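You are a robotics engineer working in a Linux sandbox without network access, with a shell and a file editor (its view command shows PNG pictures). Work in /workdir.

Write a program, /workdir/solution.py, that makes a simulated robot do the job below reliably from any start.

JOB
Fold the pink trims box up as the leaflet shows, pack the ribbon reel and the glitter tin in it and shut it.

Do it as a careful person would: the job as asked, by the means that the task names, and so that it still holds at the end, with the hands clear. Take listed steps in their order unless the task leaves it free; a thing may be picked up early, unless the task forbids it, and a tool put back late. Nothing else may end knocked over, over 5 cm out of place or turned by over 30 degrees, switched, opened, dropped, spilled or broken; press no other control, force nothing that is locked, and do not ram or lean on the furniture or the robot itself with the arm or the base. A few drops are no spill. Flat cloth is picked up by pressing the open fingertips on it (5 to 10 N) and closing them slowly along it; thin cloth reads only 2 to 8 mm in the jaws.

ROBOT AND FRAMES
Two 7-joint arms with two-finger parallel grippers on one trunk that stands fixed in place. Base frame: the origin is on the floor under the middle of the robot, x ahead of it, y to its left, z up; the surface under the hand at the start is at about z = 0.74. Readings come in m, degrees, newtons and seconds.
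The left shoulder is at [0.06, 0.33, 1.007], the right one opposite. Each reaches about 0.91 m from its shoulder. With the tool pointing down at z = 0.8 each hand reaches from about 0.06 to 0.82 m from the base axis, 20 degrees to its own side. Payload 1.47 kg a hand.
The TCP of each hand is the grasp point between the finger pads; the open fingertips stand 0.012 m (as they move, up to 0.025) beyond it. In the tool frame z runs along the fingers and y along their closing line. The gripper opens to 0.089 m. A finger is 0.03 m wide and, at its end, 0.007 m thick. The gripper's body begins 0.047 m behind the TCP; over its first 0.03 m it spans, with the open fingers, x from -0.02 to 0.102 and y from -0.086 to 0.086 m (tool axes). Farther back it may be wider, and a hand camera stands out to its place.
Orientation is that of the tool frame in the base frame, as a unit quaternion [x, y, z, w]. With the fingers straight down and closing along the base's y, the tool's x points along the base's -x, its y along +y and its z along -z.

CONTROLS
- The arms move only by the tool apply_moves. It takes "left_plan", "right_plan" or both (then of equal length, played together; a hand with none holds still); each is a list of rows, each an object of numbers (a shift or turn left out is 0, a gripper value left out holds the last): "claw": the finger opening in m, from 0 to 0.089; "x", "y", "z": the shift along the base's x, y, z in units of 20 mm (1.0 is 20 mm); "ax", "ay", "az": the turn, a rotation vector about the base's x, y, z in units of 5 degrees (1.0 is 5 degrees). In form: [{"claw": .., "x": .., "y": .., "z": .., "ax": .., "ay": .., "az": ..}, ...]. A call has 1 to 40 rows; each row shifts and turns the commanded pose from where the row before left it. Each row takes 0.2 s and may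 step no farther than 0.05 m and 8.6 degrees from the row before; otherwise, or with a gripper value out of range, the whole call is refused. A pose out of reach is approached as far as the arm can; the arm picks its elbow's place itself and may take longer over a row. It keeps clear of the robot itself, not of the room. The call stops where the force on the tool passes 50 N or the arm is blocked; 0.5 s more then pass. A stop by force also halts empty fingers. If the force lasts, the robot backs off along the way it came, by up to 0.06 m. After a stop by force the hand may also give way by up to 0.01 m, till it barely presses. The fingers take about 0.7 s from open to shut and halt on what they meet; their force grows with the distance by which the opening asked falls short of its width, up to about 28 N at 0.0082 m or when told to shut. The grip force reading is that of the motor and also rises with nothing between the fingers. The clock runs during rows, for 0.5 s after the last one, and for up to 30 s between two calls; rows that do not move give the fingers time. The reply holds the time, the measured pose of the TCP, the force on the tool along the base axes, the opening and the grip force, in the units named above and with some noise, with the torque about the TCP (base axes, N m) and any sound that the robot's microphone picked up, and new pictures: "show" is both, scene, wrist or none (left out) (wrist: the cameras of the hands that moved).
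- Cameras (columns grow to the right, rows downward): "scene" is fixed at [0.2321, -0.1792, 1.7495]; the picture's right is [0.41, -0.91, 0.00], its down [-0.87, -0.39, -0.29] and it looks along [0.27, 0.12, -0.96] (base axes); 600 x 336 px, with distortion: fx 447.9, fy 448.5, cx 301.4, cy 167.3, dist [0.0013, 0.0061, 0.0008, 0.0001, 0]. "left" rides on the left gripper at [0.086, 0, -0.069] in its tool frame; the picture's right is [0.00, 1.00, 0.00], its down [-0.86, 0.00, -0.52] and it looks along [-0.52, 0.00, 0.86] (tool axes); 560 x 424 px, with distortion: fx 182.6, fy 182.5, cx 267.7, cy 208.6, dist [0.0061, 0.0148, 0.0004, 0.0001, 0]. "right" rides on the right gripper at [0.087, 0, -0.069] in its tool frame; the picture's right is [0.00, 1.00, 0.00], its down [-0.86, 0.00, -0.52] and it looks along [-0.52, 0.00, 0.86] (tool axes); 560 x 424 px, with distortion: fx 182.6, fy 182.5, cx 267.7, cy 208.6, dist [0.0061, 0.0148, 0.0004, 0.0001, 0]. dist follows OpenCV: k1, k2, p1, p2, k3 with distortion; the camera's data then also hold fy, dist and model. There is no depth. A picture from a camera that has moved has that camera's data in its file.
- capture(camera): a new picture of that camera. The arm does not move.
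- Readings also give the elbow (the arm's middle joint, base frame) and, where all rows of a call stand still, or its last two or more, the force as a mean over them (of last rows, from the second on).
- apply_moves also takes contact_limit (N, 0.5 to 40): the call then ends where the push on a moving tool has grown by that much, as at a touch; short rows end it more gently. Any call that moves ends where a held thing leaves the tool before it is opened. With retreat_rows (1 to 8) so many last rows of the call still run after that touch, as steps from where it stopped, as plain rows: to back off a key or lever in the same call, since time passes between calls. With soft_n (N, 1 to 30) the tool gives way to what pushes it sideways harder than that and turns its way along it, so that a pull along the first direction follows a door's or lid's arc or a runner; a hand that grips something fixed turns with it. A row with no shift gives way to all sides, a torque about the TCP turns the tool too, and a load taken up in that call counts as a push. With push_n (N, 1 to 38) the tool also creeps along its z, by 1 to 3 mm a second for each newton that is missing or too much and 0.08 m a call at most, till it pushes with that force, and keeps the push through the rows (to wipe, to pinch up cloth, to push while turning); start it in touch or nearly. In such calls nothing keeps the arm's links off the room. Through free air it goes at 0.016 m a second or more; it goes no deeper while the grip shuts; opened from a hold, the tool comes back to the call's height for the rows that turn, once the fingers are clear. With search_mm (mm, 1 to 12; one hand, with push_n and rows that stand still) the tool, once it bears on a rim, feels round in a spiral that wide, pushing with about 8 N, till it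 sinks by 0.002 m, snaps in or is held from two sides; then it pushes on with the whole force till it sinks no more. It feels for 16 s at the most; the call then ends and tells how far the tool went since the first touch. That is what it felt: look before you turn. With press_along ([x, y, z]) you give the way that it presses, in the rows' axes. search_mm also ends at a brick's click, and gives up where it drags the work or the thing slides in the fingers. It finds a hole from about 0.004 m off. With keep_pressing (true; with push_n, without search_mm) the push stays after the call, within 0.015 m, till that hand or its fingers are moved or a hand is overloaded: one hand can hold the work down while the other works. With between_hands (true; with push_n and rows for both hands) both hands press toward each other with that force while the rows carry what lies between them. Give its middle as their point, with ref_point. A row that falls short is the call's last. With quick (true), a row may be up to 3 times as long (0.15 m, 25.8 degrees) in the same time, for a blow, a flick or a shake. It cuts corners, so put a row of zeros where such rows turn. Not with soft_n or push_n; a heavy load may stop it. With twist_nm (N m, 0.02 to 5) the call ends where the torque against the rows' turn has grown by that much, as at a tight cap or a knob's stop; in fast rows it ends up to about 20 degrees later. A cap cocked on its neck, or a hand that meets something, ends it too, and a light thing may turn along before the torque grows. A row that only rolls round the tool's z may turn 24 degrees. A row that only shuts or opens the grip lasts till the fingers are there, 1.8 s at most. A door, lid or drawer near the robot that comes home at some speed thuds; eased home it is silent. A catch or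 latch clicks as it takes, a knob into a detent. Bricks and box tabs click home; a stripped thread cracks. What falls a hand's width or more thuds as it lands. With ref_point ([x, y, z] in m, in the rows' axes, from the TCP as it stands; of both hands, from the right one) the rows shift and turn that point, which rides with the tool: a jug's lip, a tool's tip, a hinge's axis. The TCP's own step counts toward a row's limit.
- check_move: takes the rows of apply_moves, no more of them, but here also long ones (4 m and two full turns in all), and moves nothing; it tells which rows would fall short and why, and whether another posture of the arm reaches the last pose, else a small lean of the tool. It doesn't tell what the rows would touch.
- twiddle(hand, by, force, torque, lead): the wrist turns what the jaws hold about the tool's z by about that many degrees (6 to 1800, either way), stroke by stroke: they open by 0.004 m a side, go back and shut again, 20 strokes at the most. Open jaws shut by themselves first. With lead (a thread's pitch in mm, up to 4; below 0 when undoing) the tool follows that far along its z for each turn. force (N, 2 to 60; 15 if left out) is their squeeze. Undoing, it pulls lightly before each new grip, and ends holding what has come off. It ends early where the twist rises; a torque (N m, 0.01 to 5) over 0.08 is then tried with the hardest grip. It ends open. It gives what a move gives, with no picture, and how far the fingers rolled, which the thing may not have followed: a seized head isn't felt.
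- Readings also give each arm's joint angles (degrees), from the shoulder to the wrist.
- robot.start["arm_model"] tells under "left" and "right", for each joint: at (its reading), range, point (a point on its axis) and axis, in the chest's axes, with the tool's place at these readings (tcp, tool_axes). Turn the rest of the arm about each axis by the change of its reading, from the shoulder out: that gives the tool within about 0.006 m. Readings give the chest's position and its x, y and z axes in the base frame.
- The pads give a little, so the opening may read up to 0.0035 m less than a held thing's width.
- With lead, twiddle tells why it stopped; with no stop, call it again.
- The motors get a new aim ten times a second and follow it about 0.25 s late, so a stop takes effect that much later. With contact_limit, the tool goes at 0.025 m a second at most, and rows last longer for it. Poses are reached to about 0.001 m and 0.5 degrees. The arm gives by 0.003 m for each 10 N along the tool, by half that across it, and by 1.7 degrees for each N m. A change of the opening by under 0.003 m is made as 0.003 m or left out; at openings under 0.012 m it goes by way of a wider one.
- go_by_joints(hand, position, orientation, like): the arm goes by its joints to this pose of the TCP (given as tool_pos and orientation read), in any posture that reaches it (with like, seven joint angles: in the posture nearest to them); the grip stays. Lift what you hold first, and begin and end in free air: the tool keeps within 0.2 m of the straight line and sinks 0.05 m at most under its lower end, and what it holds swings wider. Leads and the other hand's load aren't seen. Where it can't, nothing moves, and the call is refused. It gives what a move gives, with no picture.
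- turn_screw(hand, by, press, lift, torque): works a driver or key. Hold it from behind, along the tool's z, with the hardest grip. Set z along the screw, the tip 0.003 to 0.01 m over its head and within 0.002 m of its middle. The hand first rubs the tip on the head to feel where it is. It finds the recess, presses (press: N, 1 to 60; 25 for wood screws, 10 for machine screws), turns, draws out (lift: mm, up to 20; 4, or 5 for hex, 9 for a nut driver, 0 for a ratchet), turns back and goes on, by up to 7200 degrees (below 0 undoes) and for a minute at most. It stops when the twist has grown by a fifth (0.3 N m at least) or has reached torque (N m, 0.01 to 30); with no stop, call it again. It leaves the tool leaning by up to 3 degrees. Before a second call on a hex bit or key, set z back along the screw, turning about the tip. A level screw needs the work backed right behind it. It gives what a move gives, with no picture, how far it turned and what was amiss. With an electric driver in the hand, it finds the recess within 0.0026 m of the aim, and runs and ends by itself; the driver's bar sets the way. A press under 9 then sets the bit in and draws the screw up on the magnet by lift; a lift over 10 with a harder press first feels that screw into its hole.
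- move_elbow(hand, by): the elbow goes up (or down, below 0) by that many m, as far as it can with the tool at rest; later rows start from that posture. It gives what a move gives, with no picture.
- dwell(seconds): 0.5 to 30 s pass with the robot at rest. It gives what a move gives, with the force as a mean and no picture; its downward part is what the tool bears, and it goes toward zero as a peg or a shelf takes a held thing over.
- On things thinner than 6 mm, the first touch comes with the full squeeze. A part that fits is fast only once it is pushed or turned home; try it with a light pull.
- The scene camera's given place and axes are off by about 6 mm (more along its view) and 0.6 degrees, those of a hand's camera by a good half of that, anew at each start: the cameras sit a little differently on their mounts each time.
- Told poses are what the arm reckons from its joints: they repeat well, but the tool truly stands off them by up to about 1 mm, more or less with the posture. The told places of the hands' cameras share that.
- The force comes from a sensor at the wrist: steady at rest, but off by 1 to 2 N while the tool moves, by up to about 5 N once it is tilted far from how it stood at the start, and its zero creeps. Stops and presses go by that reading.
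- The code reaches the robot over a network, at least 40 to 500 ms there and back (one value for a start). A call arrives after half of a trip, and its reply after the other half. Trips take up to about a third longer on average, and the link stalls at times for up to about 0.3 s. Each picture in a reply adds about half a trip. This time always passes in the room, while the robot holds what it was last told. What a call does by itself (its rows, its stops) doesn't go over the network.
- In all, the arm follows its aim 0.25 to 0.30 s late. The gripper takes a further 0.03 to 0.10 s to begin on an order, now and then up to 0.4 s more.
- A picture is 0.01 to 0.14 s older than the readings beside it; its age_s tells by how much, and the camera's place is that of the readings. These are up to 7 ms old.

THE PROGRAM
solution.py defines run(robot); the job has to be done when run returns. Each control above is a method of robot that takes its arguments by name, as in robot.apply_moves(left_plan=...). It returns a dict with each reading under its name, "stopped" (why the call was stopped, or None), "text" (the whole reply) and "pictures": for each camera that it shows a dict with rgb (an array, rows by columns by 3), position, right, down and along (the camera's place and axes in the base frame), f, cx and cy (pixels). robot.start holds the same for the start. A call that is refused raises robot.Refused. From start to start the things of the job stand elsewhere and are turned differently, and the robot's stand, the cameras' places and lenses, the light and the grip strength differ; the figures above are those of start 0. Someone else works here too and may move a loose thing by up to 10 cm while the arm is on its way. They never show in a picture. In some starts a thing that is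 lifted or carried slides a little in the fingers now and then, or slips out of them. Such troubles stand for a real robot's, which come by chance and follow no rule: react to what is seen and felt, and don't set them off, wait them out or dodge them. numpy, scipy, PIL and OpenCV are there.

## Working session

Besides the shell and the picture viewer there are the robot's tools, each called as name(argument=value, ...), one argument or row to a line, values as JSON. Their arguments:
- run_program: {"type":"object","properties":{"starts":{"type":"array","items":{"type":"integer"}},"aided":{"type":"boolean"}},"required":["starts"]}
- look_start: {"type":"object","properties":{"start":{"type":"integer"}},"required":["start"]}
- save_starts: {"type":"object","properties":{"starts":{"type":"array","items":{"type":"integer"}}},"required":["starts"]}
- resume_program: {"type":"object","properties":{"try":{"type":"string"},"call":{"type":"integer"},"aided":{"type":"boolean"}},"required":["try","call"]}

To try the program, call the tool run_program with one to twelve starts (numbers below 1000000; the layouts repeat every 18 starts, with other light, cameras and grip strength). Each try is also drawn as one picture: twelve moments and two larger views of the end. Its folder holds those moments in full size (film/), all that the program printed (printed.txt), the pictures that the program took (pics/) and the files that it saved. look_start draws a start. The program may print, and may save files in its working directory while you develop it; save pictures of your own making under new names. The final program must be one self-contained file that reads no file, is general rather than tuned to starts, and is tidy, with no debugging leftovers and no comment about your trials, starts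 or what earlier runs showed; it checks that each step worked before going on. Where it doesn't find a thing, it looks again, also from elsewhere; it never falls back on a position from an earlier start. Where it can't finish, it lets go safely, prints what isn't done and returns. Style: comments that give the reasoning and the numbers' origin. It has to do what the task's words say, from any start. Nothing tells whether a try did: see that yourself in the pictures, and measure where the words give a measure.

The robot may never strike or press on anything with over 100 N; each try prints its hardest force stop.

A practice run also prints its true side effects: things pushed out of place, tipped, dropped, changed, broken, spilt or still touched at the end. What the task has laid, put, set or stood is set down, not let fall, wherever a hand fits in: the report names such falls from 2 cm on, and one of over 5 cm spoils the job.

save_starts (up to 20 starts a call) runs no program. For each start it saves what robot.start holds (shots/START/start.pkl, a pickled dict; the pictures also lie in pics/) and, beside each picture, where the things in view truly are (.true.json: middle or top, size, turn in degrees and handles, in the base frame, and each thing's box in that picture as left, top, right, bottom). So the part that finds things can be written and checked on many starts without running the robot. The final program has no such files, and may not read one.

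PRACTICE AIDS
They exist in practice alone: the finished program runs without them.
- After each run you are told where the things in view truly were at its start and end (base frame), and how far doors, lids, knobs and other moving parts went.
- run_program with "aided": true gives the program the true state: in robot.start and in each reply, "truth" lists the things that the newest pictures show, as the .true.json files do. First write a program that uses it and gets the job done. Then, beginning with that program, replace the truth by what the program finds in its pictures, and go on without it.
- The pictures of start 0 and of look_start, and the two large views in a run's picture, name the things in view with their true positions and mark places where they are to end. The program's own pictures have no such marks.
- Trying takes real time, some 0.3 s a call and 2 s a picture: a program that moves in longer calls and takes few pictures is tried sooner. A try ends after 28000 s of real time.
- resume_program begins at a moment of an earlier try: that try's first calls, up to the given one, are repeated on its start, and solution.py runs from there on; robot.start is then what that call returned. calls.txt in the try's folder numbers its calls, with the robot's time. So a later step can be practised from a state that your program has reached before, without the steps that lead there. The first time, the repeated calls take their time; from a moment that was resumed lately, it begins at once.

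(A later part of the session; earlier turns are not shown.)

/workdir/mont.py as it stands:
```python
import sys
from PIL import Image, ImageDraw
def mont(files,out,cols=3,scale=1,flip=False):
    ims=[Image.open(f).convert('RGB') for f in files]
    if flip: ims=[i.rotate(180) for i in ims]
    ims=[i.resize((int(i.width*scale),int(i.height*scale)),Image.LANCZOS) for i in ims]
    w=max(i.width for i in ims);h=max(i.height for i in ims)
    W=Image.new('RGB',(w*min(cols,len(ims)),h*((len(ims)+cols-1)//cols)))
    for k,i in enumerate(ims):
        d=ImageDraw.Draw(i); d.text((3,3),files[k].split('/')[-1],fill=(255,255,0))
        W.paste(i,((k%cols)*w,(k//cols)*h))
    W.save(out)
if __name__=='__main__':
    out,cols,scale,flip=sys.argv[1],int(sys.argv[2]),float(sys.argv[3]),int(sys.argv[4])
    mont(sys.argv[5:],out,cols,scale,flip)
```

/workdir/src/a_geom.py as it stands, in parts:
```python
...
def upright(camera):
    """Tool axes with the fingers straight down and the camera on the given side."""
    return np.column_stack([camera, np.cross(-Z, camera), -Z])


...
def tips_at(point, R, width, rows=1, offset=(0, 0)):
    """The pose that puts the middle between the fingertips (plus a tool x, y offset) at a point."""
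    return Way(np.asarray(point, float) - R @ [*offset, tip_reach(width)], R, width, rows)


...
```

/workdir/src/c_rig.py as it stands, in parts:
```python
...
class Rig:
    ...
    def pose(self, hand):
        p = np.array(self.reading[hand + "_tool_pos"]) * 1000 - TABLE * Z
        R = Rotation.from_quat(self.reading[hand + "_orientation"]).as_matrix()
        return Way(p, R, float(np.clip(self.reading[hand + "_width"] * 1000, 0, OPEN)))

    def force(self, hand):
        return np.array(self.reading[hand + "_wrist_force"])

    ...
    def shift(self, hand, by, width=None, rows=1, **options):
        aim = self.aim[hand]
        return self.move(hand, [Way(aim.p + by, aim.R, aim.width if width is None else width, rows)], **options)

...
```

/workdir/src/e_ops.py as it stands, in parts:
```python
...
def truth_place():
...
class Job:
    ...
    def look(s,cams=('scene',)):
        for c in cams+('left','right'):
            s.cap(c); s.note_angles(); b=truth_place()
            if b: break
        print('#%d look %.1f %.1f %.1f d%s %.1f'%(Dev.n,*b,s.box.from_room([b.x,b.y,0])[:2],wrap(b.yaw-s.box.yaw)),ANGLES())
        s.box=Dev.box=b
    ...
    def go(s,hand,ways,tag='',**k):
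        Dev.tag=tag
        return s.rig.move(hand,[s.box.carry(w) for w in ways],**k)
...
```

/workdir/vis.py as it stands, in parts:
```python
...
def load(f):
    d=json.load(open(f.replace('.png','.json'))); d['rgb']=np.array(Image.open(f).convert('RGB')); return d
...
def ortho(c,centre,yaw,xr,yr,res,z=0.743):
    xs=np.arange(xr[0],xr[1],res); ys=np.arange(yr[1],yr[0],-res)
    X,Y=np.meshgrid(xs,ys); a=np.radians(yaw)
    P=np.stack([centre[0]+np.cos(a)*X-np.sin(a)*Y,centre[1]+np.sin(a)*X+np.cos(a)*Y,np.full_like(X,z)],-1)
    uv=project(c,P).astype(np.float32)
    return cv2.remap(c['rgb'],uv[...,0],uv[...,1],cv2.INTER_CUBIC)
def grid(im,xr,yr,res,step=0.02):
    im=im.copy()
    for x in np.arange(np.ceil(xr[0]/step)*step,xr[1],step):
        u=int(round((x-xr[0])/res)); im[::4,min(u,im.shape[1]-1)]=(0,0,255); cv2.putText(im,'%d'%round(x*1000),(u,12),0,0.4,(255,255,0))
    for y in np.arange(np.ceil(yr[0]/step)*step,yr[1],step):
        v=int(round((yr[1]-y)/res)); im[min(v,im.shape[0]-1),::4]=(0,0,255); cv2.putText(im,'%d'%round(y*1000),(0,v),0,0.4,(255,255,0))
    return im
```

resume_program(
  try="039_start0",
  call=148,
  aided=true,
)

```text
start 0: the program ran to its end; ended at 313 s after 17 calls; force stops 0; side effects: trims box right side is still touched; picture: runs/042_start0/film.png
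truly, at the start (base frame, m): pink trims box middle [0.537, -0.191, 0.741], turned 168.0 degrees; ribbon reel middle [0.443, 0.145, 0.755], turned -130.0 degrees; pink trims box inside top [0.536, -0.193, 0.743], turned 168.0 degrees; glitter tin middle [0.512, 0.087, 0.754], turned -130.0 degrees; pink trims box left lid wing middle [0.6, -0.404, 0.741], turned to 0.0 degrees (shut 90.0, open 0.0); pink trims box lid middle [0.496, -0.378, 0.741], turned to 0.0 degrees (shut 90.0, open 0.0); pink trims box back wall middle [0.516, -0.287, 0.741], turned to -0.0 degrees (shut 90.0, open 0.0); pink trims box left back ear middle [0.631, -0.312, 0.741], turned to 0.0 degrees (shut 90.0, open 0.0); pink trims box lid flap middle [0.477, -0.465, 0.741], turned to 0.0 degrees (shut 90.0, open 0.0); pink trims box right lid wing middle [0.391, -0.359, 0.741], turned to 0.0 degrees (shut 90.0, open 0.0); pink trims box left side middle [0.652, -0.217, 0.741], turned to -0.0 degrees (shut 90.0, open 0.0); ribbon board middle [0.477, 0.116, 0.743], turned -130.0 degrees; pink trims box right back ear middle [0.4, -0.262, 0.741], turned to 0.0 degrees (shut 90.0, open 0.0); pink trims box right side middle [0.421, -0.166, 0.741], turned to -0.0 degrees (shut 90.0, open 0.0); trims box leaflet middle [0.807, -0.179, 0.873], turned -92.0 degrees; pink trims box right front ear middle [0.442, -0.071, 0.741], turned to -0.0 degrees (shut 90.0, open 0.0)
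truly, at the end (base frame, m): pink trims box middle [0.453, -0.211, 0.742], turned -180.0 degrees; ribbon reel middle [0.443, 0.145, 0.755], turned -130.0 degrees; pink trims box inside top [0.453, -0.212, 0.743], turned -180.0 degrees; glitter tin middle [0.512, 0.087, 0.754], turned -130.0 degrees; pink trims box right side middle [0.362, -0.211, 0.768], turned to 89.7 degrees (shut 90.0, open 0.0); pink trims box right back ear middle [0.391, -0.28, 0.768], turned to 87.5 degrees (shut 90.0, open 0.0); pink trims box inner wall middle [0.453, -0.13, 0.805], turned to 36.5 degrees (shut 90.0, open 0.0); pink trims box wall top middle [0.453, -0.108, 0.787], turned to 56.0 degrees (shut 90.0, open 0.0); pink trims box front wall middle [0.453, -0.123, 0.763], turned to 52.5 degrees (shut 90.0, open 0.0); pink trims box right front ear middle [0.391, -0.142, 0.768], turned to 88.1 degrees (shut 90.0, open 0.0); pink trims box left front ear middle [0.529, -0.139, 0.778], turned to 85.3 degrees (shut 90.0, open 0.0); pink trims box back wall middle [0.454, -0.309, 0.742], turned to -0.2 degrees (shut 90.0, open 0.0); pink trims box left side middle [0.556, -0.21, 0.766], turned to 65.8 degrees (shut 90.0, open 0.0); pink trims box left back ear middle [0.529, -0.28, 0.778], turned to 85.7 degrees (shut 90.0, open 0.0); pink trims box right lid wing middle [0.348, -0.406, 0.742], turned to 0.0 degrees (shut 90.0, open 0.0); pink trims box lid middle [0.455, -0.402, 0.742], turned to 0.1 degrees (shut 90.0, open 0.0)
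truly, parts that move: pink trims box left lid wing turns from 90 (shut) to 0 (open) degrees: 0 at the start, 0 to 0 on the way, 0 at the end; pink trims box lid turns from 90 (shut) to 0 (open) degrees: 0 at the start, -0.1 to 0.1 on the way, 0.1 at the end; pink trims box back wall turns from 90 (shut) to 0 (open) degrees: -0 at the start, -0.2 to 0.1 on the way, -0.2 at the end; pink trims box left back ear turns from 90 (shut) to 0 (open) degrees: 0 at the start, 0 to 85.8 on the way, 85.7 at the end; pink trims box lid flap turns from 90 (shut) to 0 (open) degrees: 0 at the start, 0 to 0 on the way, -0 at the end; pink trims box right lid wing turns from 90 (shut) to 0 (open) degrees: 0 at the start, 0 to 0 on the way, 0 at the end; pink trims box left side turns from 90 (shut) to 0 (open) degrees: -0 at the start, -0 to 91.5 on the way, 65.8 at the end; pink trims box right back ear turns from 90 (shut) to 0 (open) degrees: 0 at the start, 0 to 87.8 on the way, 87.5 at the end
#149 open r tip[-91.3  18.4  21.2] e[ 0.3 -1.6 -0.6] F[0.  0.4 0. ] w60
#150  l tip[ -2.1 -12.   62.8] e[ 0.2  0.1 -1.4] F[-1.5 -1.5  4.8] w0 FW=91 IW=13 LBE=86 LFE=115 LS=89 RBE=88 RFE=135 RS=78 WT=69
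#151 over r tip[91.  17.5 21.3] e[-0.3 -2.5 -0.7] F[0.1 0.1 0.1] w66 FW=91 IW=12 LBE=86 LFE=105 LS=89 RBE=88 RFE=135 RS=78 WT=71
#152 pinch r tip[91.9 18.5 20.9] e[ 0.6 -1.6 -0.9] F[ 0.7 -0.3  0. ] w3 FW=91 IW=12 LBE=86 LFE=103 LS=86 RBE=88 RFE=94 RS=90 WT=73
#153 look 452.7 -210.0 -179.4 d[1.1 0.8] -0.1 FW=90 IW=12 LBE=86 LFE=102 LS=86 RBE=88 RFE=92 RS=90 WT=73
#154  l tip[ 1.  -9.5 44. ] e[ 1.   0.8 -2.2] F[-1.3 -0.1  3.9] w0 FW=90 IW=13 LBE=86 LFE=100 LS=92 RBE=88 RS=90 WT=91
#155  l tip[  0.6 -11.2  35.8] e[0.7 2.6 0.2] F[-1.   0.8  6. ] w0 FW=90 IW=31 LBE=86 LFE=99 LS=92 RBE=88 RS=90 WT=86
#156  l tip[  2.4 -17.3  22.9] e[ 2.3  2.5 -3.4] F[-0.6  1.6  2.4] w0 FW=90 IW=36 LBE=86 LFE=92 LS=90 RBE=88 RS=90 WT=97
#157  l tip[  3.  -25.1  15.1] e[ 2.9  3.1 -3.7] F[0.  2.8 2.5] w0 FW=90 IW=47 LBE=86 LFE=91 LS=90 RBE=88 RS=90 WT=98
#158  l tip[  3.4 -34.9   9.3] e[ 3.4  2.6 -4.6] F[0.3 4.5 1.5] w0 FW=90 IW=61 LBE=86 LFE=90 LS=90 RBE=88 RS=90 WT=97
#159  l tip[  4.1 -39.    9.4] e[ 4.1  5.2 -3. ] F[-0.1  7.8  2.1] w0 FW=89 IW=64 LBE=86 LFE=90 LS=90 RBE=88 RS=90 WT=96
#160  l tip[  5.  -41.1   9.7] e[ 5.   6.6 -2.5] F[0.5 9.3 1.6] w0 FW=89 IW=64 LBE=86 LFE=90 LS=90 RBE=88 RS=90 WT=96
#161  l tip[  5.5 -42.3   9.4] e[ 5.5  7.3 -2.8] F[ 0.8 10.6  0.8] w0 FW=89 IW=64 LBE=86 LFE=90 LS=90 RBE=88 RS=90 WT=96
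#162  l tip[  5.8 -43.2   9.6] e[ 5.8  8.4 -2.6] F[ 1.1 11.7  0.6] w0 FW=89 IW=64 LBE=86 LFE=90 LS=90 RBE=88 RS=90 WT=96
#163  l tip[  6.6 -44.4   9.4] e[ 6.6  9.1 -2.8] F[ 0.7 12.4  1.3] w0 FW=89 IW=65 LBE=86 LFE=90 LS=90 RBE=88 RS=90 WT=96
#164  l tip[  2.7 -36.8   7.6] e[ 2.7  2.2 -4.7] F[-0.6  3.5  0.5] w0 FW=89 IW=65 LBE=86 LFE=90 LS=90 RBE=88 RS=90 WT=95
#165  l tip[  2.  -38.4  86.1] e[ 2.1  0.6 -6.2] F[-0.1  0.4 -0.3] w0 FW=52 IW=36 LBE=86 LFE=85 LS=66 RBE=88 RFE=88 RS=90 WT=56
```

```bash
cd /workdir; cat > solution.py <<'E'
import sys,os; sys.path.insert(0,'/workdir/src')
from e_ops import *
def run(robot):
    j=Job(robot,163); h='right'; w='left'; B=j.box.R
    for i in range(14):
        j.rig.shift(w,B@[0,-2.5,0.5],rows=2,show='wrist')
        print('   holder F',j.rig.force(h)@B,j.rig.pose(h).width,truth_place())
        if np.linalg.norm(j.rig.force(w))>33 or j.rig.reading['stopped'] or 'click' in j.rig.reading['text']: break
    j.rig.shift(w,B@[0,25,0],rows=4,show='wrist'); j.rig.shift(w,B@[0,0,80],rows=4,show='both')
E
```

```text
(no output)
```

resume_program(
  try="042_start0",
  call=163,
  aided=true,
)

```text
start 0: the program ran to its end; ended at 333 s after 16 calls; force stops 0; side effects: trims box right side is still touched; picture: runs/043_start0/film.png
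truly, at the start (base frame, m): pink trims box middle [0.537, -0.191, 0.741], turned 168.0 degrees; ribbon reel middle [0.443, 0.145, 0.755], turned -130.0 degrees; pink trims box inside top [0.536, -0.193, 0.743], turned 168.0 degrees; glitter tin middle [0.512, 0.087, 0.754], turned -130.0 degrees; pink trims box left lid wing middle [0.6, -0.404, 0.741], turned to 0.0 degrees (shut 90.0, open 0.0); pink trims box lid middle [0.496, -0.378, 0.741], turned to 0.0 degrees (shut 90.0, open 0.0); pink trims box back wall middle [0.516, -0.287, 0.741], turned to -0.0 degrees (shut 90.0, open 0.0); pink trims box left back ear middle [0.631, -0.312, 0.741], turned to 0.0 degrees (shut 90.0, open 0.0); pink trims box lid flap middle [0.477, -0.465, 0.741], turned to 0.0 degrees (shut 90.0, open 0.0); pink trims box right lid wing middle [0.391, -0.359, 0.741], turned to 0.0 degrees (shut 90.0, open 0.0); pink trims box left side middle [0.652, -0.217, 0.741], turned to -0.0 degrees (shut 90.0, open 0.0); ribbon board middle [0.477, 0.116, 0.743], turned -130.0 degrees; pink trims box right back ear middle [0.4, -0.262, 0.741], turned to 0.0 degrees (shut 90.0, open 0.0); pink trims box right side middle [0.421, -0.166, 0.741], turned to -0.0 degrees (shut 90.0, open 0.0); trims box leaflet middle [0.807, -0.179, 0.873], turned -92.0 degrees; pink trims box right front ear middle [0.442, -0.071, 0.741], turned to -0.0 degrees (shut 90.0, open 0.0)
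truly, at the end (base frame, m): pink trims box middle [0.454, -0.21, 0.743], turned -180.0 degrees; ribbon reel middle [0.443, 0.145, 0.755], turned -130.0 degrees; pink trims box inside top [0.454, -0.211, 0.744], turned -180.0 degrees; glitter tin middle [0.512, 0.087, 0.754], turned -130.0 degrees; pink trims box right side middle [0.362, -0.211, 0.769], turned to 89.7 degrees (shut 90.0, open 0.0); pink trims box right back ear middle [0.392, -0.28, 0.768], turned to 87.3 degrees (shut 90.0, open 0.0); pink trims box wall top middle [0.453, -0.142, 0.798], turned to 76.0 degrees (shut 90.0, open 0.0); pink trims box inner wall middle [0.453, -0.145, 0.773], turned to 103.0 degrees (shut 90.0, open 0.0); pink trims box front wall middle [0.453, -0.138, 0.771], turned to 89.6 degrees (shut 90.0, open 0.0); pink trims box back wall middle [0.455, -0.308, 0.741], turned to 1.1 degrees (shut 90.0, open 0.0); pink trims box left side middle [0.546, -0.209, 0.769], turned to 88.5 degrees (shut 90.0, open 0.0); pink trims box left back ear middle [0.517, -0.28, 0.769], turned to 84.8 degrees (shut 90.0, open 0.0); pink trims box right lid wing middle [0.348, -0.405, 0.742], turned to 1.4 degrees (shut 90.0, open 0.0); pink trims box lid middle [0.455, -0.401, 0.742], turned to -0.0 degrees (shut 90.0, open 0.0); pink trims box left lid wing middle [0.562, -0.403, 0.742], turned to 0.0 degrees (shut 90.0, open 0.0); pink trims box lid flap middle [0.456, -0.489, 0.742], turned to -0.0 degrees (shut 90.0, open 0.0)
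truly, parts that move: pink trims box left lid wing turns from 90 (shut) to 0 (open) degrees: 0 at the start, 0 to 0 on the way, 0 at the end; pink trims box lid turns from 90 (shut) to 0 (open) degrees: 0 at the start, 0 to 0.1 on the way, -0 at the end; pink trims box back wall turns from 90 (shut) to 0 (open) degrees: -0 at the start, -0 to 1.3 on the way, 1.1 at the end; pink trims box left back ear turns from 90 (shut) to 0 (open) degrees: 0 at the start, 0 to 85.7 on the way, 84.8 at the end; pink trims box lid flap turns from 90 (shut) to 0 (open) degrees: 0 at the start, 0 to 0 on the way, -0 at the end; pink trims box right lid wing turns from 90 (shut) to 0 (open) degrees: 0 at the start, 0 to 1.4 on the way, 1.4 at the end; pink trims box left side turns from 90 (shut) to 0 (open) degrees: -0 at the start, -0 to 91.5 on the way, 88.5 at the end; pink trims box right back ear turns from 90 (shut) to 0 (open) degrees: 0 at the start, 0 to 87.5 on the way, 87.3 at the end
 FW=89 IW=92 LBE=86 LFE=90 LS=89 RBE=88 RFE=90 RS=88 WT=77 tilt1
   holder F [ -2.9 -15.    0.8] 5.3 Place(x=np.float64(451.1005945751341), y=np.float64(-193.28692236672003), yaw=np.float64(-173.5265265731417))
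#171  l tip[  6.4 -51.1  12.3] e[ 2.4  3.  -0.5] F[ 3.5 16.3 -0.6] w0 FW=89 IW=97 LBE=86 LFE=90 LS=89 RBE=88 RFE=90 RS=88 WT=74 tilt1
   holder F [ -3.1 -15.6   0.9] 5.3 Place(x=np.float64(450.9403468732679), y=np.float64(-192.02011414243321), yaw=np.float64(-173.01614337686726))
#172  l tip[  6.3 -53.2  12.5] e[ 2.2  3.3 -0.7] F[ 3.5 16.5 -1. ] w0 FW=89 IW=102 LBE=86 LFE=90 LS=88 RBE=88 RFE=90 RS=88 WT=72 tilt1
   holder F [ -3.6 -15.9   0.7] 5.5 Place(x=np.float64(451.41893478564873), y=np.float64(-192.01405778278618), yaw=np.float64(-173.17550195329173))
#173  l tip[  6.2 -56.1  12.8] e[ 2.1  2.8 -0.8] F[ 3.3 16.1 -0.7] w0 FW=90 IW=108 LBE=86 LFE=90 LS=88 RBE=88 RFE=90 RS=88 WT=70 tilt1
   holder F [ -3.3 -15.7   1.3] 5.5 Place(x=np.float64(451.5144156847395), y=np.float64(-192.0197909135661), yaw=np.float64(-173.0245568480403))
#174  l tip[  6.3 -58.3  13.5] e[ 2.2  3.  -0.5] F[ 3.6 17.2 -0.7] w0 BW=1 FW=90 IW=108 LBE=86 LFE=90 LS=88 RBE=87 RFE=90 RS=88 WT=72 tilt1
   holder F [ -3.4 -16.5   1.1] 5.3 Place(x=np.float64(451.41893478564873), y=np.float64(-192.01405778278618), yaw=np.float64(-173.17550195329173))
#175  l tip[  7.3 -59.4  13.6] e[ 3.1  4.2 -0.8] F[ 4.5 18.5 -0.7] w0 BW=1 FW=90 IW=108 LBE=86 LFE=90 LS=88 RBE=87 RFE=90 RS=88 WT=72 tilt1
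   holder F [ -4.1 -17.4   0.7] 5.5 Place(x=np.float64(450.9914338099839), y=np.float64(-190.60302229715208), yaw=np.float64(-172.72361019862947))
#176  l tip[  7.8 -60.8  14.4] e[ 3.5  5.2 -0.4] F[ 4.8 19.3 -1.1] w0 BW=1 FW=90 IW=108 LBE=86 LFE=90 LS=88 RBE=87 RFE=90 RS=88 WT=73 tilt1
   holder F [ -4.5 -18.7   1.1] 5.8999999999999995 Place(x=np.float64(451.1958033844905), y=np.float64(-188.91878747842193), yaw=np.float64(-172.00810969303527))
#177  l tip[  8.4 -62.1  15.2] e[ 4.   6.3 -0. ] F[ 5.6 20.4 -0.7] w0 BW=1 FW=90 IW=107 LBE=86 LFE=90 LS=88 RBE=87 RFE=90 RS=88 WT=73 tilt2
   holder F [ -5.  -19.7   0.8] 6.4 Place(x=np.float64(451.4508412037661), y=np.float64(-187.50364480780664), yaw=np.float64(-171.51929220813508))
#178  l tip[  1.7 -48.5  12. ] e[-2.6 -4.8 -3.2] F[ 0.3  8.2 -1.1] w0 FW=90 IW=106 LBE=86 LFE=90 LS=88 RBE=87 RFE=90 RS=89 WT=74 tilt1
#179  l tip[ -0.4 -53.2  91.1] e[-4.7 -9.2 -4.2] F[-0.3  0.2 -0.7] w0 BW=1 FW=90 IW=103 LBE=85 LFE=90 LS=88 RBE=87 RFE=90 RLW=1 RS=90 WT=76 tilt1
```

```bash
cd /workdir; head -14 runs/043_start0/printed.txt | cut -c1-200; python3 mont.py tmp/m.png 2 1 0 $(ls runs/043_start0/pics/*.png | tail -2) $(ls runs/043_start0/film/*.png | tail -1)
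```

```text
#164  l tip[  4.  -36.4   9.9] e[ 0.5  0.9 -0.1] F[ 1.8 13.2  0.7] w0 FW=89 IW=65 LBE=86 LFE=90 LS=90 RBE=88 RFE=90 RS=90 WT=95
   holder F [ -0.8 -12.    0.9] 4.0 Place(x=np.float64(450.99296563729604), y=np.float64(-199.21761676907494), yaw=np.float64(-175.90753611511013))
#165  l tip[  4.6 -38.4  10.6] e[1.  1.2 0.2] F[ 2.5 14.4 -0.1] w0 FW=89 IW=66 LBE=86 LFE=90 LS=90 RBE=88 RFE=90 RS=90 WT=94
   holder F [ -1.5 -13.3   1.1] 4.0 Place(x=np.float64(450.8994877745677), y=np.float64(-196.95036703647872), yaw=np.float64(-175.15772127707834))
#166  l tip[  4.9 -39.8  10.6] e[ 1.1  2.1 -0.2] F[ 3.  14.9 -0.2] w0 FW=89 IW=69 LBE=86 LFE=90 LS=90 RBE=88 RFE=90 RS=89 WT=93 tilt1
   holder F [ -1.9 -14.1   1.3] 4.4 Place(x=np.float64(450.99456659019137), y=np.float64(-195.95447830538268), yaw=np.float64(-175.00603915077656))
#167  l tip[  4.7 -42.1  11.1] e[ 0.9  2.2 -0.1] F[ 2.9 14.9  0.2] w0 FW=89 IW=76 LBE=86 LFE=90 LS=89 RBE=88 RFE=90 RS=89 WT=87
   holder F [ -2.1 -13.8   0.8] 4.4 Place(x=np.float64(451.1685076155504), y=np.float64(-195.82173717943135), yaw=np.float64(-174.65105295384882))
#168  l tip[  5.7 -45.   11.4] e[ 1.9  1.8 -0.2] F[ 3.1 15.6  0. ] w0 FW=89 IW=82 LBE=86 LFE=90 LS=89 RBE=88 RFE=90 RS=89 WT=84
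   holder F [ -2.1 -14.3   1. ] 4.8 Place(x=np.float64(450.81648125005546), y=np.float64(-194.41397498140327), yaw=np.float64(-173.98617758800577))
#169  l tip[  5.9 -47.1  12. ] e[ 2.   2.1 -0. ] F[ 3.3 15.6 -0.6] w0 FW=89 IW=87 LBE=86 LFE=90 LS=89 RBE=88 RFE=90 RS=88 WT=80 tilt1
   holder F [ -2.3 -14.8   1. ] 5.3 Place(x=np.float64(450.9894093323178), y=np.float64(-193.56907116730494), yaw=np.float64(-173.6273381176318))
#170  l tip[  5.6 -48.5  12.2] e[ 1.6  3.1 -0.2] F[ 3.5 15.8 -0.8] w0 FW=89 IW=92 LBE=86 LFE=90 LS=89 RBE=88 RFE=90 RS=88 WT=77 tilt1
   holder F [ -2.9 -15.    0.8] 5.3 Place(x=np.float64(451.1005945751341), y=np.float64(-193.28692236672003), yaw=np.float64(-173.5265265731417))
```

View /workdir/tmp/m.png

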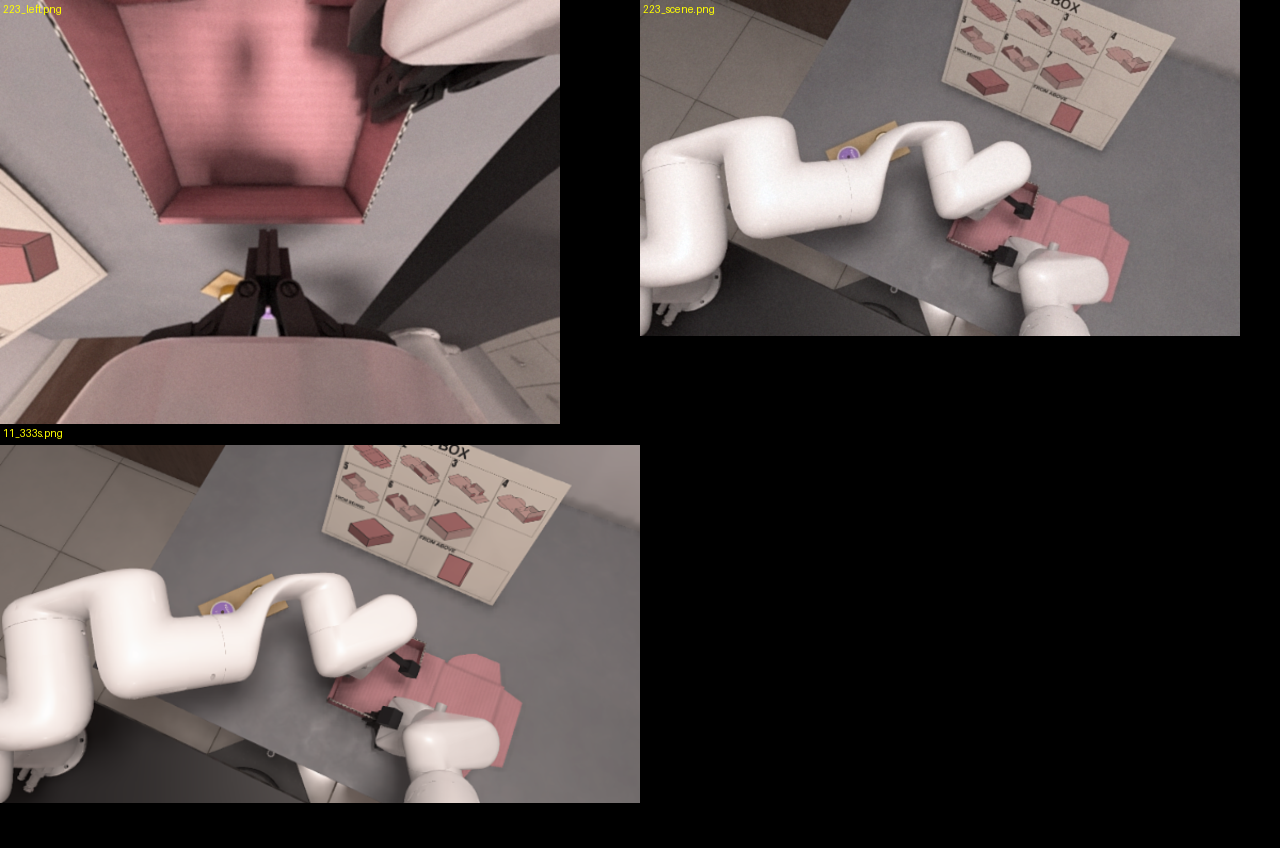

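```bash
cd /workdir; cat vis.py; python3 - <<'E'
import json,glob
for f in sorted(glob.glob('runs/034_start0/pics/*left.json'))[-14:-10]:
    d=json.load(open(f)); print(f,{k:d[k] for k in d if k in('position','time_s')})
d=json.load(open('shots/0/pics/000_scene.true.json'))
for q in d['things']:
    if 'wall' in q['name'] or 'lid' in q['name']: print(q)
E
ls runs/032_start0/pics | head -40
```

```text
import numpy as np, json, cv2
from PIL import Image
def load(f):
    d=json.load(open(f.replace('.png','.json'))); d['rgb']=np.array(Image.open(f).convert('RGB')); return d
def project(c,P):
    P=np.asarray(P,float)-np.array(c['position'])
    z=P@np.array(c['along']); x=P@np.array(c['right'])/z; y=P@np.array(c['down'])/z
    k1,k2,p1,p2,k3=c['dist']; r2=x*x+y*y; g=1+k1*r2+k2*r2**2+k3*r2**3
    xd=x*g+2*p1*x*y+p2*(r2+2*x*x); yd=y*g+p1*(r2+2*y*y)+2*p2*x*y
    uv=np.stack([c['f']*xd+c['cx'],c['fy']*yd+c['cy']],-1)
    uv[z<=0.005]=-1e4
    return uv
def ortho(c,centre,yaw,xr,yr,res,z=0.743):
    xs=np.arange(xr[0],xr[1],res); ys=np.arange(yr[1],yr[0],-res)
    X,Y=np.meshgrid(xs,ys); a=np.radians(yaw)
    P=np.stack([centre[0]+np.cos(a)*X-np.sin(a)*Y,centre[1]+np.sin(a)*X+np.cos(a)*Y,np.full_like(X,z)],-1)
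    uv=project(c,P).astype(np.float32)
    return cv2.remap(c['rgb'],uv[...,0],uv[...,1],cv2.INTER_CUBIC)
def grid(im,xr,yr,res,step=0.02):
    im=im.copy()
    for x in np.arange(np.ceil(xr[0]/step)*step,xr[1],step):
        u=int(round((x-xr[0])/res)); im[::4,min(u,im.shape[1]-1)]=(0,0,255); cv2.putText(im,'%d'%round(x*1000),(u,12),0,0.4,(255,255,0))
    for y in np.arange(np.ceil(yr[0]/step)*step,yr[1],step):
        v=int(round((yr[1]-y)/res)); im[min(v,im.shape[0]-1),::4]=(0,0,255); cv2.putText(im,'%d'%round(y*1000),(0,v),0,0.4,(255,255,0))
    return im
runs/034_start0/pics/125_left.json {'position': [0.3695, -0.2649, 0.8571]}
runs/034_start0/pics/139_left.json {'position': [0.3681, -0.3199, 0.8565]}
runs/034_start0/pics/156_left.json {'position': [0.3497, -0.047, 0.8116]}
runs/034_start0/pics/157_left.json {'position': [0.3528, -0.0499, 0.8162]}
{'name': 'pink trims box left lid wing', 'centre': [0.6, -0.404, 0.741], 'handles': [[0.613, -0.42, 0.741]], 'moves': 'turns', 'axis': [-0.21, -0.98, 0.0], 'pivot': [0.581, -0.397, 0.741], 'now': 0.0, 'shut_open': [90.0, 0.0], 'box': [426, 180, 473, 207]}
{'name': 'pink trims box lid', 'centre': [0.496, -0.378, 0.741], 'moves': 'turns', 'axis': [-0.98, 0.21, 0.0], 'pivot': [0.51, -0.313, 0.741], 'now': 0.0, 'shut_open': [90.0, 0.0], 'box': [382, 183, 471, 281]}
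{'name': 'pink trims box back wall', 'centre': [0.516, -0.287, 0.741], 'moves': 'turns', 'axis': [-0.98, 0.21, 0.0], 'pivot': [0.521, -0.261, 0.741], 'now': -0.0, 'shut_open': [90.0, 0.0], 'box': [361, 169, 425, 246]}
{'name': 'pink trims box lid flap', 'centre': [0.477, -0.465, 0.741], 'handles': [[0.474, -0.479, 0.741]], 'moves': 'turns', 'axis': [-0.98, 0.21, 0.0], 'pivot': [0.482, -0.443, 0.741], 'now': 0.0, 'shut_open': [90.0, 0.0], 'box': [434, 220, 487, 287]}
{'name': 'pink trims box right lid wing', 'centre': [0.391, -0.359, 0.741], 'handles': [[0.371, -0.367, 0.741]], 'moves': 'turns', 'axis': [0.21, 0.98, 0.0], 'pivot': [0.411, -0.36, 0.741], 'now': 0.0, 'shut_open': [90.0, 0.0], 'box': [383, 246, 431, 291]}
000_left.json
000_left.png
000_right.json
000_right.png
000_scene.json
000_scene.png
009_scene.json
009_scene.png
012_left.json
012_left.png
013_left.json
013_left.png
015_left.json
015_left.png
016_left.json
016_left.png
017_left.json
017_left.png
018_left.json
018_left.png
020_left.json
020_left.png
021_left.json
021_left.png
022_left.json
022_left.png
025_scene.json
025_scene.png
032_scene.json
032_scene.png
037_scene.json
037_scene.png
047_scene.json
047_scene.png
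050_right.json
050_right.png
052_right.json
052_right.png
053_right.json
053_right.png
```

```bash
cd /workdir; python3 - <<'E'
from vis import *
import glob
ims=[]
for f in ['runs/034_start0/pics/125_left.png','runs/034_start0/pics/156_left.png','runs/032_start0/pics/012_left.png','runs/032_start0/pics/050_right.png']:
    c=load(f); t=json.load(open(f.replace('.png','.true.json'))) if glob.glob(f.replace('.png','.true.json')) else None
    ctr,yaw={'125':((.4551,-.2066),180),'156':((.4549,-.2066),180),'012':((.5366,-.1912),167.7),'050':((.4539,-.2036),180)}[f.split('/')[-1][:3]]
    xr,yr=(-.1,.1),(-.09,-.05)
    ims.append(grid(ortho(c,ctr,yaw,xr,yr,0.00017),xr,yr,0.00017,0.01))
Image.fromarray(np.vstack(ims)).save('tmp/m.png')
E
```

```text
(no output)
```

View /workdir/tmp/m.png

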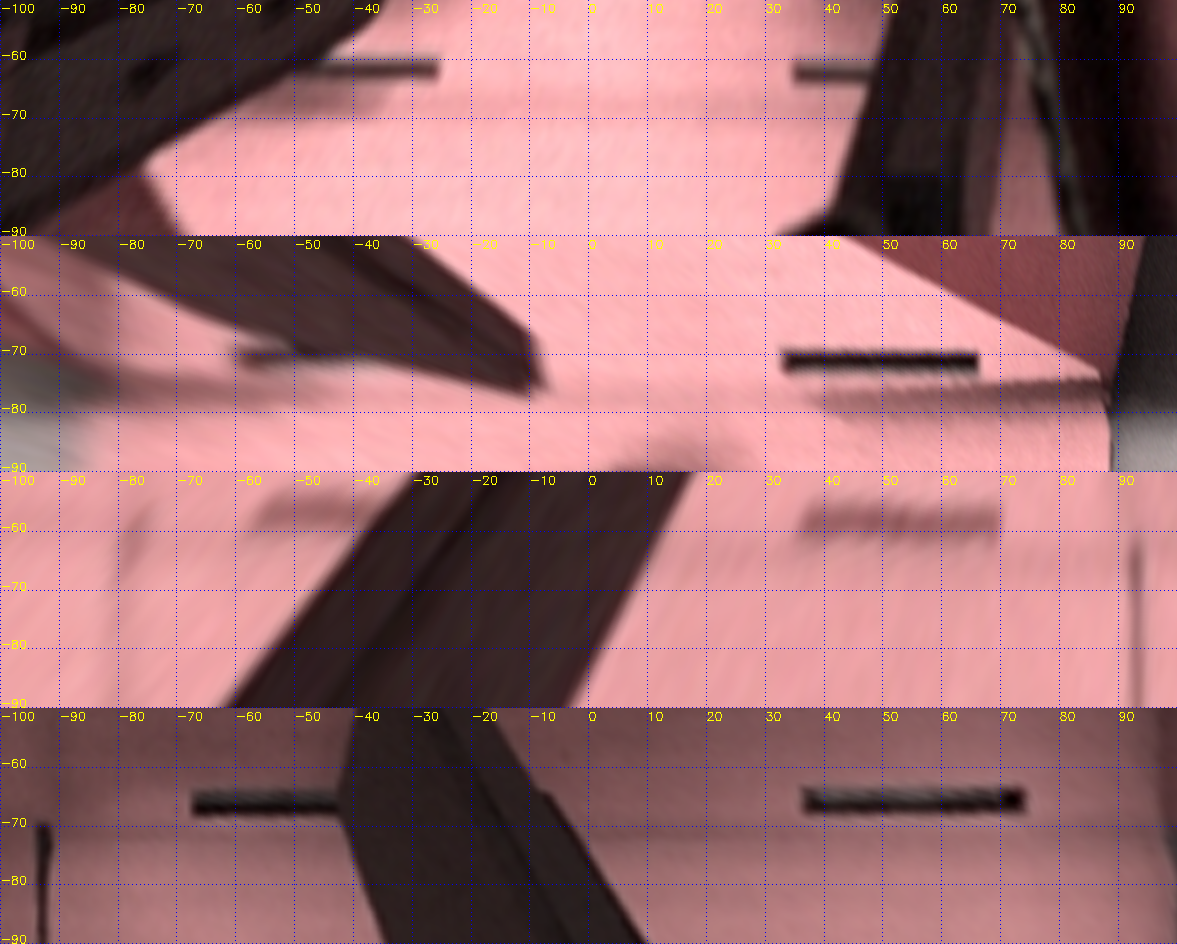

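```bash
cd /workdir; cat > solution.py <<'E'
import sys,os; sys.path.insert(0,'/workdir/src')
from e_ops import *
def run(robot):
    j=Job(robot,179); h='right'; w='left'; B=j.box.R
    j.rig.shift(h,0,width=40,rows=4); j.rig.shift(h,B@[0,60,100]); j.look()
    R=upright(U)
    j.go(w,[tips_at([0,-68,100],R,40)]); j.look()
    j.go(w,[tips_at([0,-68,16],R,40)],show='wrist')
    j.go(w,[tips_at([0,-68,16],R,20,3),tips_at([0,-68,16],R,10,2)._replace(width=0),tips_at([0,-68,16],R,10,4)._replace(width=0)],show='wrist')
    print({k:v for k,v in Dev.truth['inner wall'].items()},Dev.truth['wall top'],Dev.truth['front wall'])
    j.go(w,[tips_at([0,-68,16],R,30,4)],show='wrist'); j.go(w,[tips_at([0,-68,80],R,30),tips_at([0,-68,80],R,0,4)],show='wrist')
    j.go(w,[tips_at([0,-66,62],R,0)],show='wrist')
    for z in (56,53,50,47): j.go(w,[tips_at([0,-66,z],R,0,2)],show='wrist')
    j.go(w,[tips_at([0,-66,100],R,0)],show='wrist')
    print({k:v for k,v in Dev.truth['inner wall'].items()},Dev.truth['wall top'],Dev.truth['front wall'])
E
```

```text
(no output)
```

resume_program(
  try="043_start0",
  call=179,
  aided=true,
)

```text
start 0: the program ran to its end; ended at 359 s after 15 calls; force stops 0; side effects: none; picture: runs/044_start0/film.png
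truly, at the start (base frame, m): pink trims box middle [0.537, -0.191, 0.741], turned 168.0 degrees; ribbon reel middle [0.443, 0.145, 0.755], turned -130.0 degrees; pink trims box inside top [0.536, -0.193, 0.743], turned 168.0 degrees; glitter tin middle [0.512, 0.087, 0.754], turned -130.0 degrees; pink trims box left lid wing middle [0.6, -0.404, 0.741], turned to 0.0 degrees (shut 90.0, open 0.0); pink trims box lid middle [0.496, -0.378, 0.741], turned to 0.0 degrees (shut 90.0, open 0.0); pink trims box back wall middle [0.516, -0.287, 0.741], turned to -0.0 degrees (shut 90.0, open 0.0); pink trims box left back ear middle [0.631, -0.312, 0.741], turned to 0.0 degrees (shut 90.0, open 0.0); pink trims box lid flap middle [0.477, -0.465, 0.741], turned to 0.0 degrees (shut 90.0, open 0.0); pink trims box right lid wing middle [0.391, -0.359, 0.741], turned to 0.0 degrees (shut 90.0, open 0.0); pink trims box left side middle [0.652, -0.217, 0.741], turned to -0.0 degrees (shut 90.0, open 0.0); ribbon board middle [0.477, 0.116, 0.743], turned -130.0 degrees; pink trims box right back ear middle [0.4, -0.262, 0.741], turned to 0.0 degrees (shut 90.0, open 0.0); pink trims box right side middle [0.421, -0.166, 0.741], turned to -0.0 degrees (shut 90.0, open 0.0); trims box leaflet middle [0.807, -0.179, 0.873], turned -92.0 degrees; pink trims box right front ear middle [0.442, -0.071, 0.741], turned to -0.0 degrees (shut 90.0, open 0.0)
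truly, at the end (base frame, m): pink trims box middle [0.454, -0.211, 0.741], turned -180.0 degrees; ribbon reel middle [0.443, 0.145, 0.755], turned -130.0 degrees; pink trims box inside top [0.454, -0.213, 0.743], turned -180.0 degrees; glitter tin middle [0.512, 0.087, 0.754], turned -130.0 degrees; pink trims box wall top middle [0.453, -0.143, 0.795], turned to 80.5 degrees (shut 90.0, open 0.0); pink trims box inner wall middle [0.453, -0.147, 0.77], turned to 98.6 degrees (shut 90.0, open 0.0); pink trims box front wall middle [0.453, -0.14, 0.768], turned to 89.5 degrees (shut 90.0, open 0.0); pink trims box right front ear middle [0.391, -0.143, 0.769], turned to 89.6 degrees (shut 90.0, open 0.0); pink trims box right back ear middle [0.392, -0.281, 0.769], turned to 87.2 degrees (shut 90.0, open 0.0); pink trims box right side middle [0.362, -0.212, 0.768], turned to 88.8 degrees (shut 90.0, open 0.0); pink trims box left side middle [0.546, -0.211, 0.768], turned to 88.8 degrees (shut 90.0, open 0.0); pink trims box back wall middle [0.455, -0.31, 0.741], turned to -0.0 degrees (shut 90.0, open 0.0); pink trims box right lid wing middle [0.348, -0.407, 0.742], turned to 1.4 degrees (shut 90.0, open 0.0); pink trims box left back ear middle [0.517, -0.282, 0.769], turned to 84.8 degrees (shut 90.0, open 0.0); pink trims box lid middle [0.455, -0.403, 0.742], turned to 0.0 degrees (shut 90.0, open 0.0); pink trims box lid flap middle [0.456, -0.491, 0.742], turned to -0.0 degrees (shut 90.0, open 0.0)
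truly, parts that move: pink trims box left lid wing turns from 90 (shut) to 0 (open) degrees: 0 at the start, 0 to 0 on the way, 0 at the end; pink trims box lid turns from 90 (shut) to 0 (open) degrees: 0 at the start, 0 to 0.1 on the way, 0 at the end; pink trims box back wall turns from 90 (shut) to 0 (open) degrees: -0 at the start, -0 to 1.3 on the way, -0 at the end; pink trims box left back ear turns from 90 (shut) to 0 (open) degrees: 0 at the start, 0 to 85.7 on the way, 84.8 at the end; pink trims box lid flap turns from 90 (shut) to 0 (open) degrees: 0 at the start, 0 to 0 on the way, -0 at the end; pink trims box right lid wing turns from 90 (shut) to 0 (open) degrees: 0 at the start, 0 to 1.4 on the way, 1.4 at the end; pink trims box left side turns from 90 (shut) to 0 (open) degrees: -0 at the start, -0 to 89.9 on the way, 88.8 at the end; pink trims box right back ear turns from 90 (shut) to 0 (open) degrees: 0 at the start, 0 to 87.5 on the way, 87.2 at the end
LW=1 RS=89 WT=76
#185  l tip[ -1.2 -67.2  16.7] e[-1.2  0.8  0.7] F[-0.6  0.8 -0.4] w40 FW=90 IW=103 LBE=85 LS=88 RBE=87 RFE=90 RLW=1 RS=89 WT=76
#186  l tip[ -0.8 -67.5  16.6] e[-0.8  0.5  0.5] F[-0.6  0.4 -0.5] w9 FW=90 IW=103 LBE=85 LS=89 RBE=87 RFE=90 RLW=1 RS=89 WT=77
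{'name': 'pink trims box inner wall', 'centre': [0.453, -0.146, 0.77], 'handles': [[0.453, -0.146, 0.752]], 'moves': 'turns', 'axis': [1.0, 0.01, 0.0], 'pivot': [0.453, -0.146, 0.796], 'now': 103.2, 'shut_open': [90.0, 0.0]} {'name': 'pink trims box wall top', 'centre': [0.453, -0.143, 0.795], 'moves': 'turns', 'axis': [1.0, 0.01, 0.0], 'pivot': [0.453, -0.14, 0.795], 'now': 77.2, 'shut_open': [90.0, 0.0]} {'name': 'pink trims box front wall', 'centre': [0.453, -0.14, 0.768], 'moves': 'turns', 'axis': [1.0, 0.01, 0.0], 'pivot': [0.453, -0.14, 0.742], 'now': 89.7, 'shut_open': [90.0, 0.0]}
#187  l tip[ -0.8 -67.5  16.8] e[-0.8  0.5  0.7] F[-0.4  0.4 -0.4] w30 FW=90 IW=102 LBE=85 LS=89 RBE=87 RFE=90 RLW=1 RS=89 WT=77
#188  l tip[ -0.4 -67.3  80.6] e[-0.4  0.7  0.6] F[-0.1  0.3 -0.7] w0 FW=90 IW=102 LBE=85 LS=89 RBE=87 RFE=90 RLW=1 RS=89 WT=77
#189  l tip[ -0.4 -65.5  63. ] e[-0.3  0.4  1. ] F[-0.6  0.5 -0.5] w0 FW=90 IW=102 LBE=85 LS=89 RBE=87 RFE=90 RLW=1 RS=89 WT=77
#190  l tip[ -0.3 -65.2  56.7] e[-0.3  0.8  0.7] F[-0.3  0.7  0.4] w0 FW=90 IW=102 LBE=85 LS=89 RBE=87 RFE=90 RLW=1 RS=89 WT=78
#191  l tip[ -0.2 -65.   56.2] e[-0.2  0.9  3.2] F[ 0.8 -1.3  3.9] w0 FW=90 IW=99 LBE=85 LS=89 RBE=87 RFE=90 RLW=1 RS=89 WT=80
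#192  l tip[ -0.4 -64.2  56. ] e[-0.3  1.7  6. ] F[ 1.4 -1.5  8.3] w0 FW=90 IW=99 LBE=85 LS=89 RBE=87 RFE=91 RLW=1 RS=89 WT=80 :: heard: click, click
#193  l tip[ -0.4 -64.1  55.9] e[-0.4  1.8  8.9] F[ 3.7 -3.1 12. ] w0 FW=90 IW=99 LBE=85 LS=89 RBE=87 RFE=91 RLW=1 RS=89 WT=80
#194  l tip[  0.3 -65.7 100.2] e[0.3 0.2 0.2] F[-0.2  0.3 -0.8] w0 FW=90 IW=99 LBE=85 LS=89 RBE=87 RLW=1 RS=89 WT=80
{'name': 'pink trims box inner wall', 'centre': [0.453, -0.147, 0.77], 'handles': [[0.453, -0.147, 0.751]], 'moves': 'turns', 'axis': [1.0, 0.01, 0.0], 'pivot': [0.453, -0.146, 0.796], 'now': 98.6, 'shut_open': [90.0, 0.0]} {'name': 'pink trims box wall top', 'centre': [0.453, -0.143, 0.795], 'moves': 'turns', 'axis': [1.0, 0.01, 0.0], 'pivot': [0.453, -0.139, 0.795], 'now': 80.5, 'shut_open': [90.0, 0.0]} {'name': 'pink trims box front wall', 'centre': [0.453, -0.14, 0.768], 'moves': 'turns', 'axis': [1.0, 0.01, 0.0], 'pivot': [0.453, -0.14, 0.741], 'now': 89.5, 'shut_open': [90.0, 0.0]}
```

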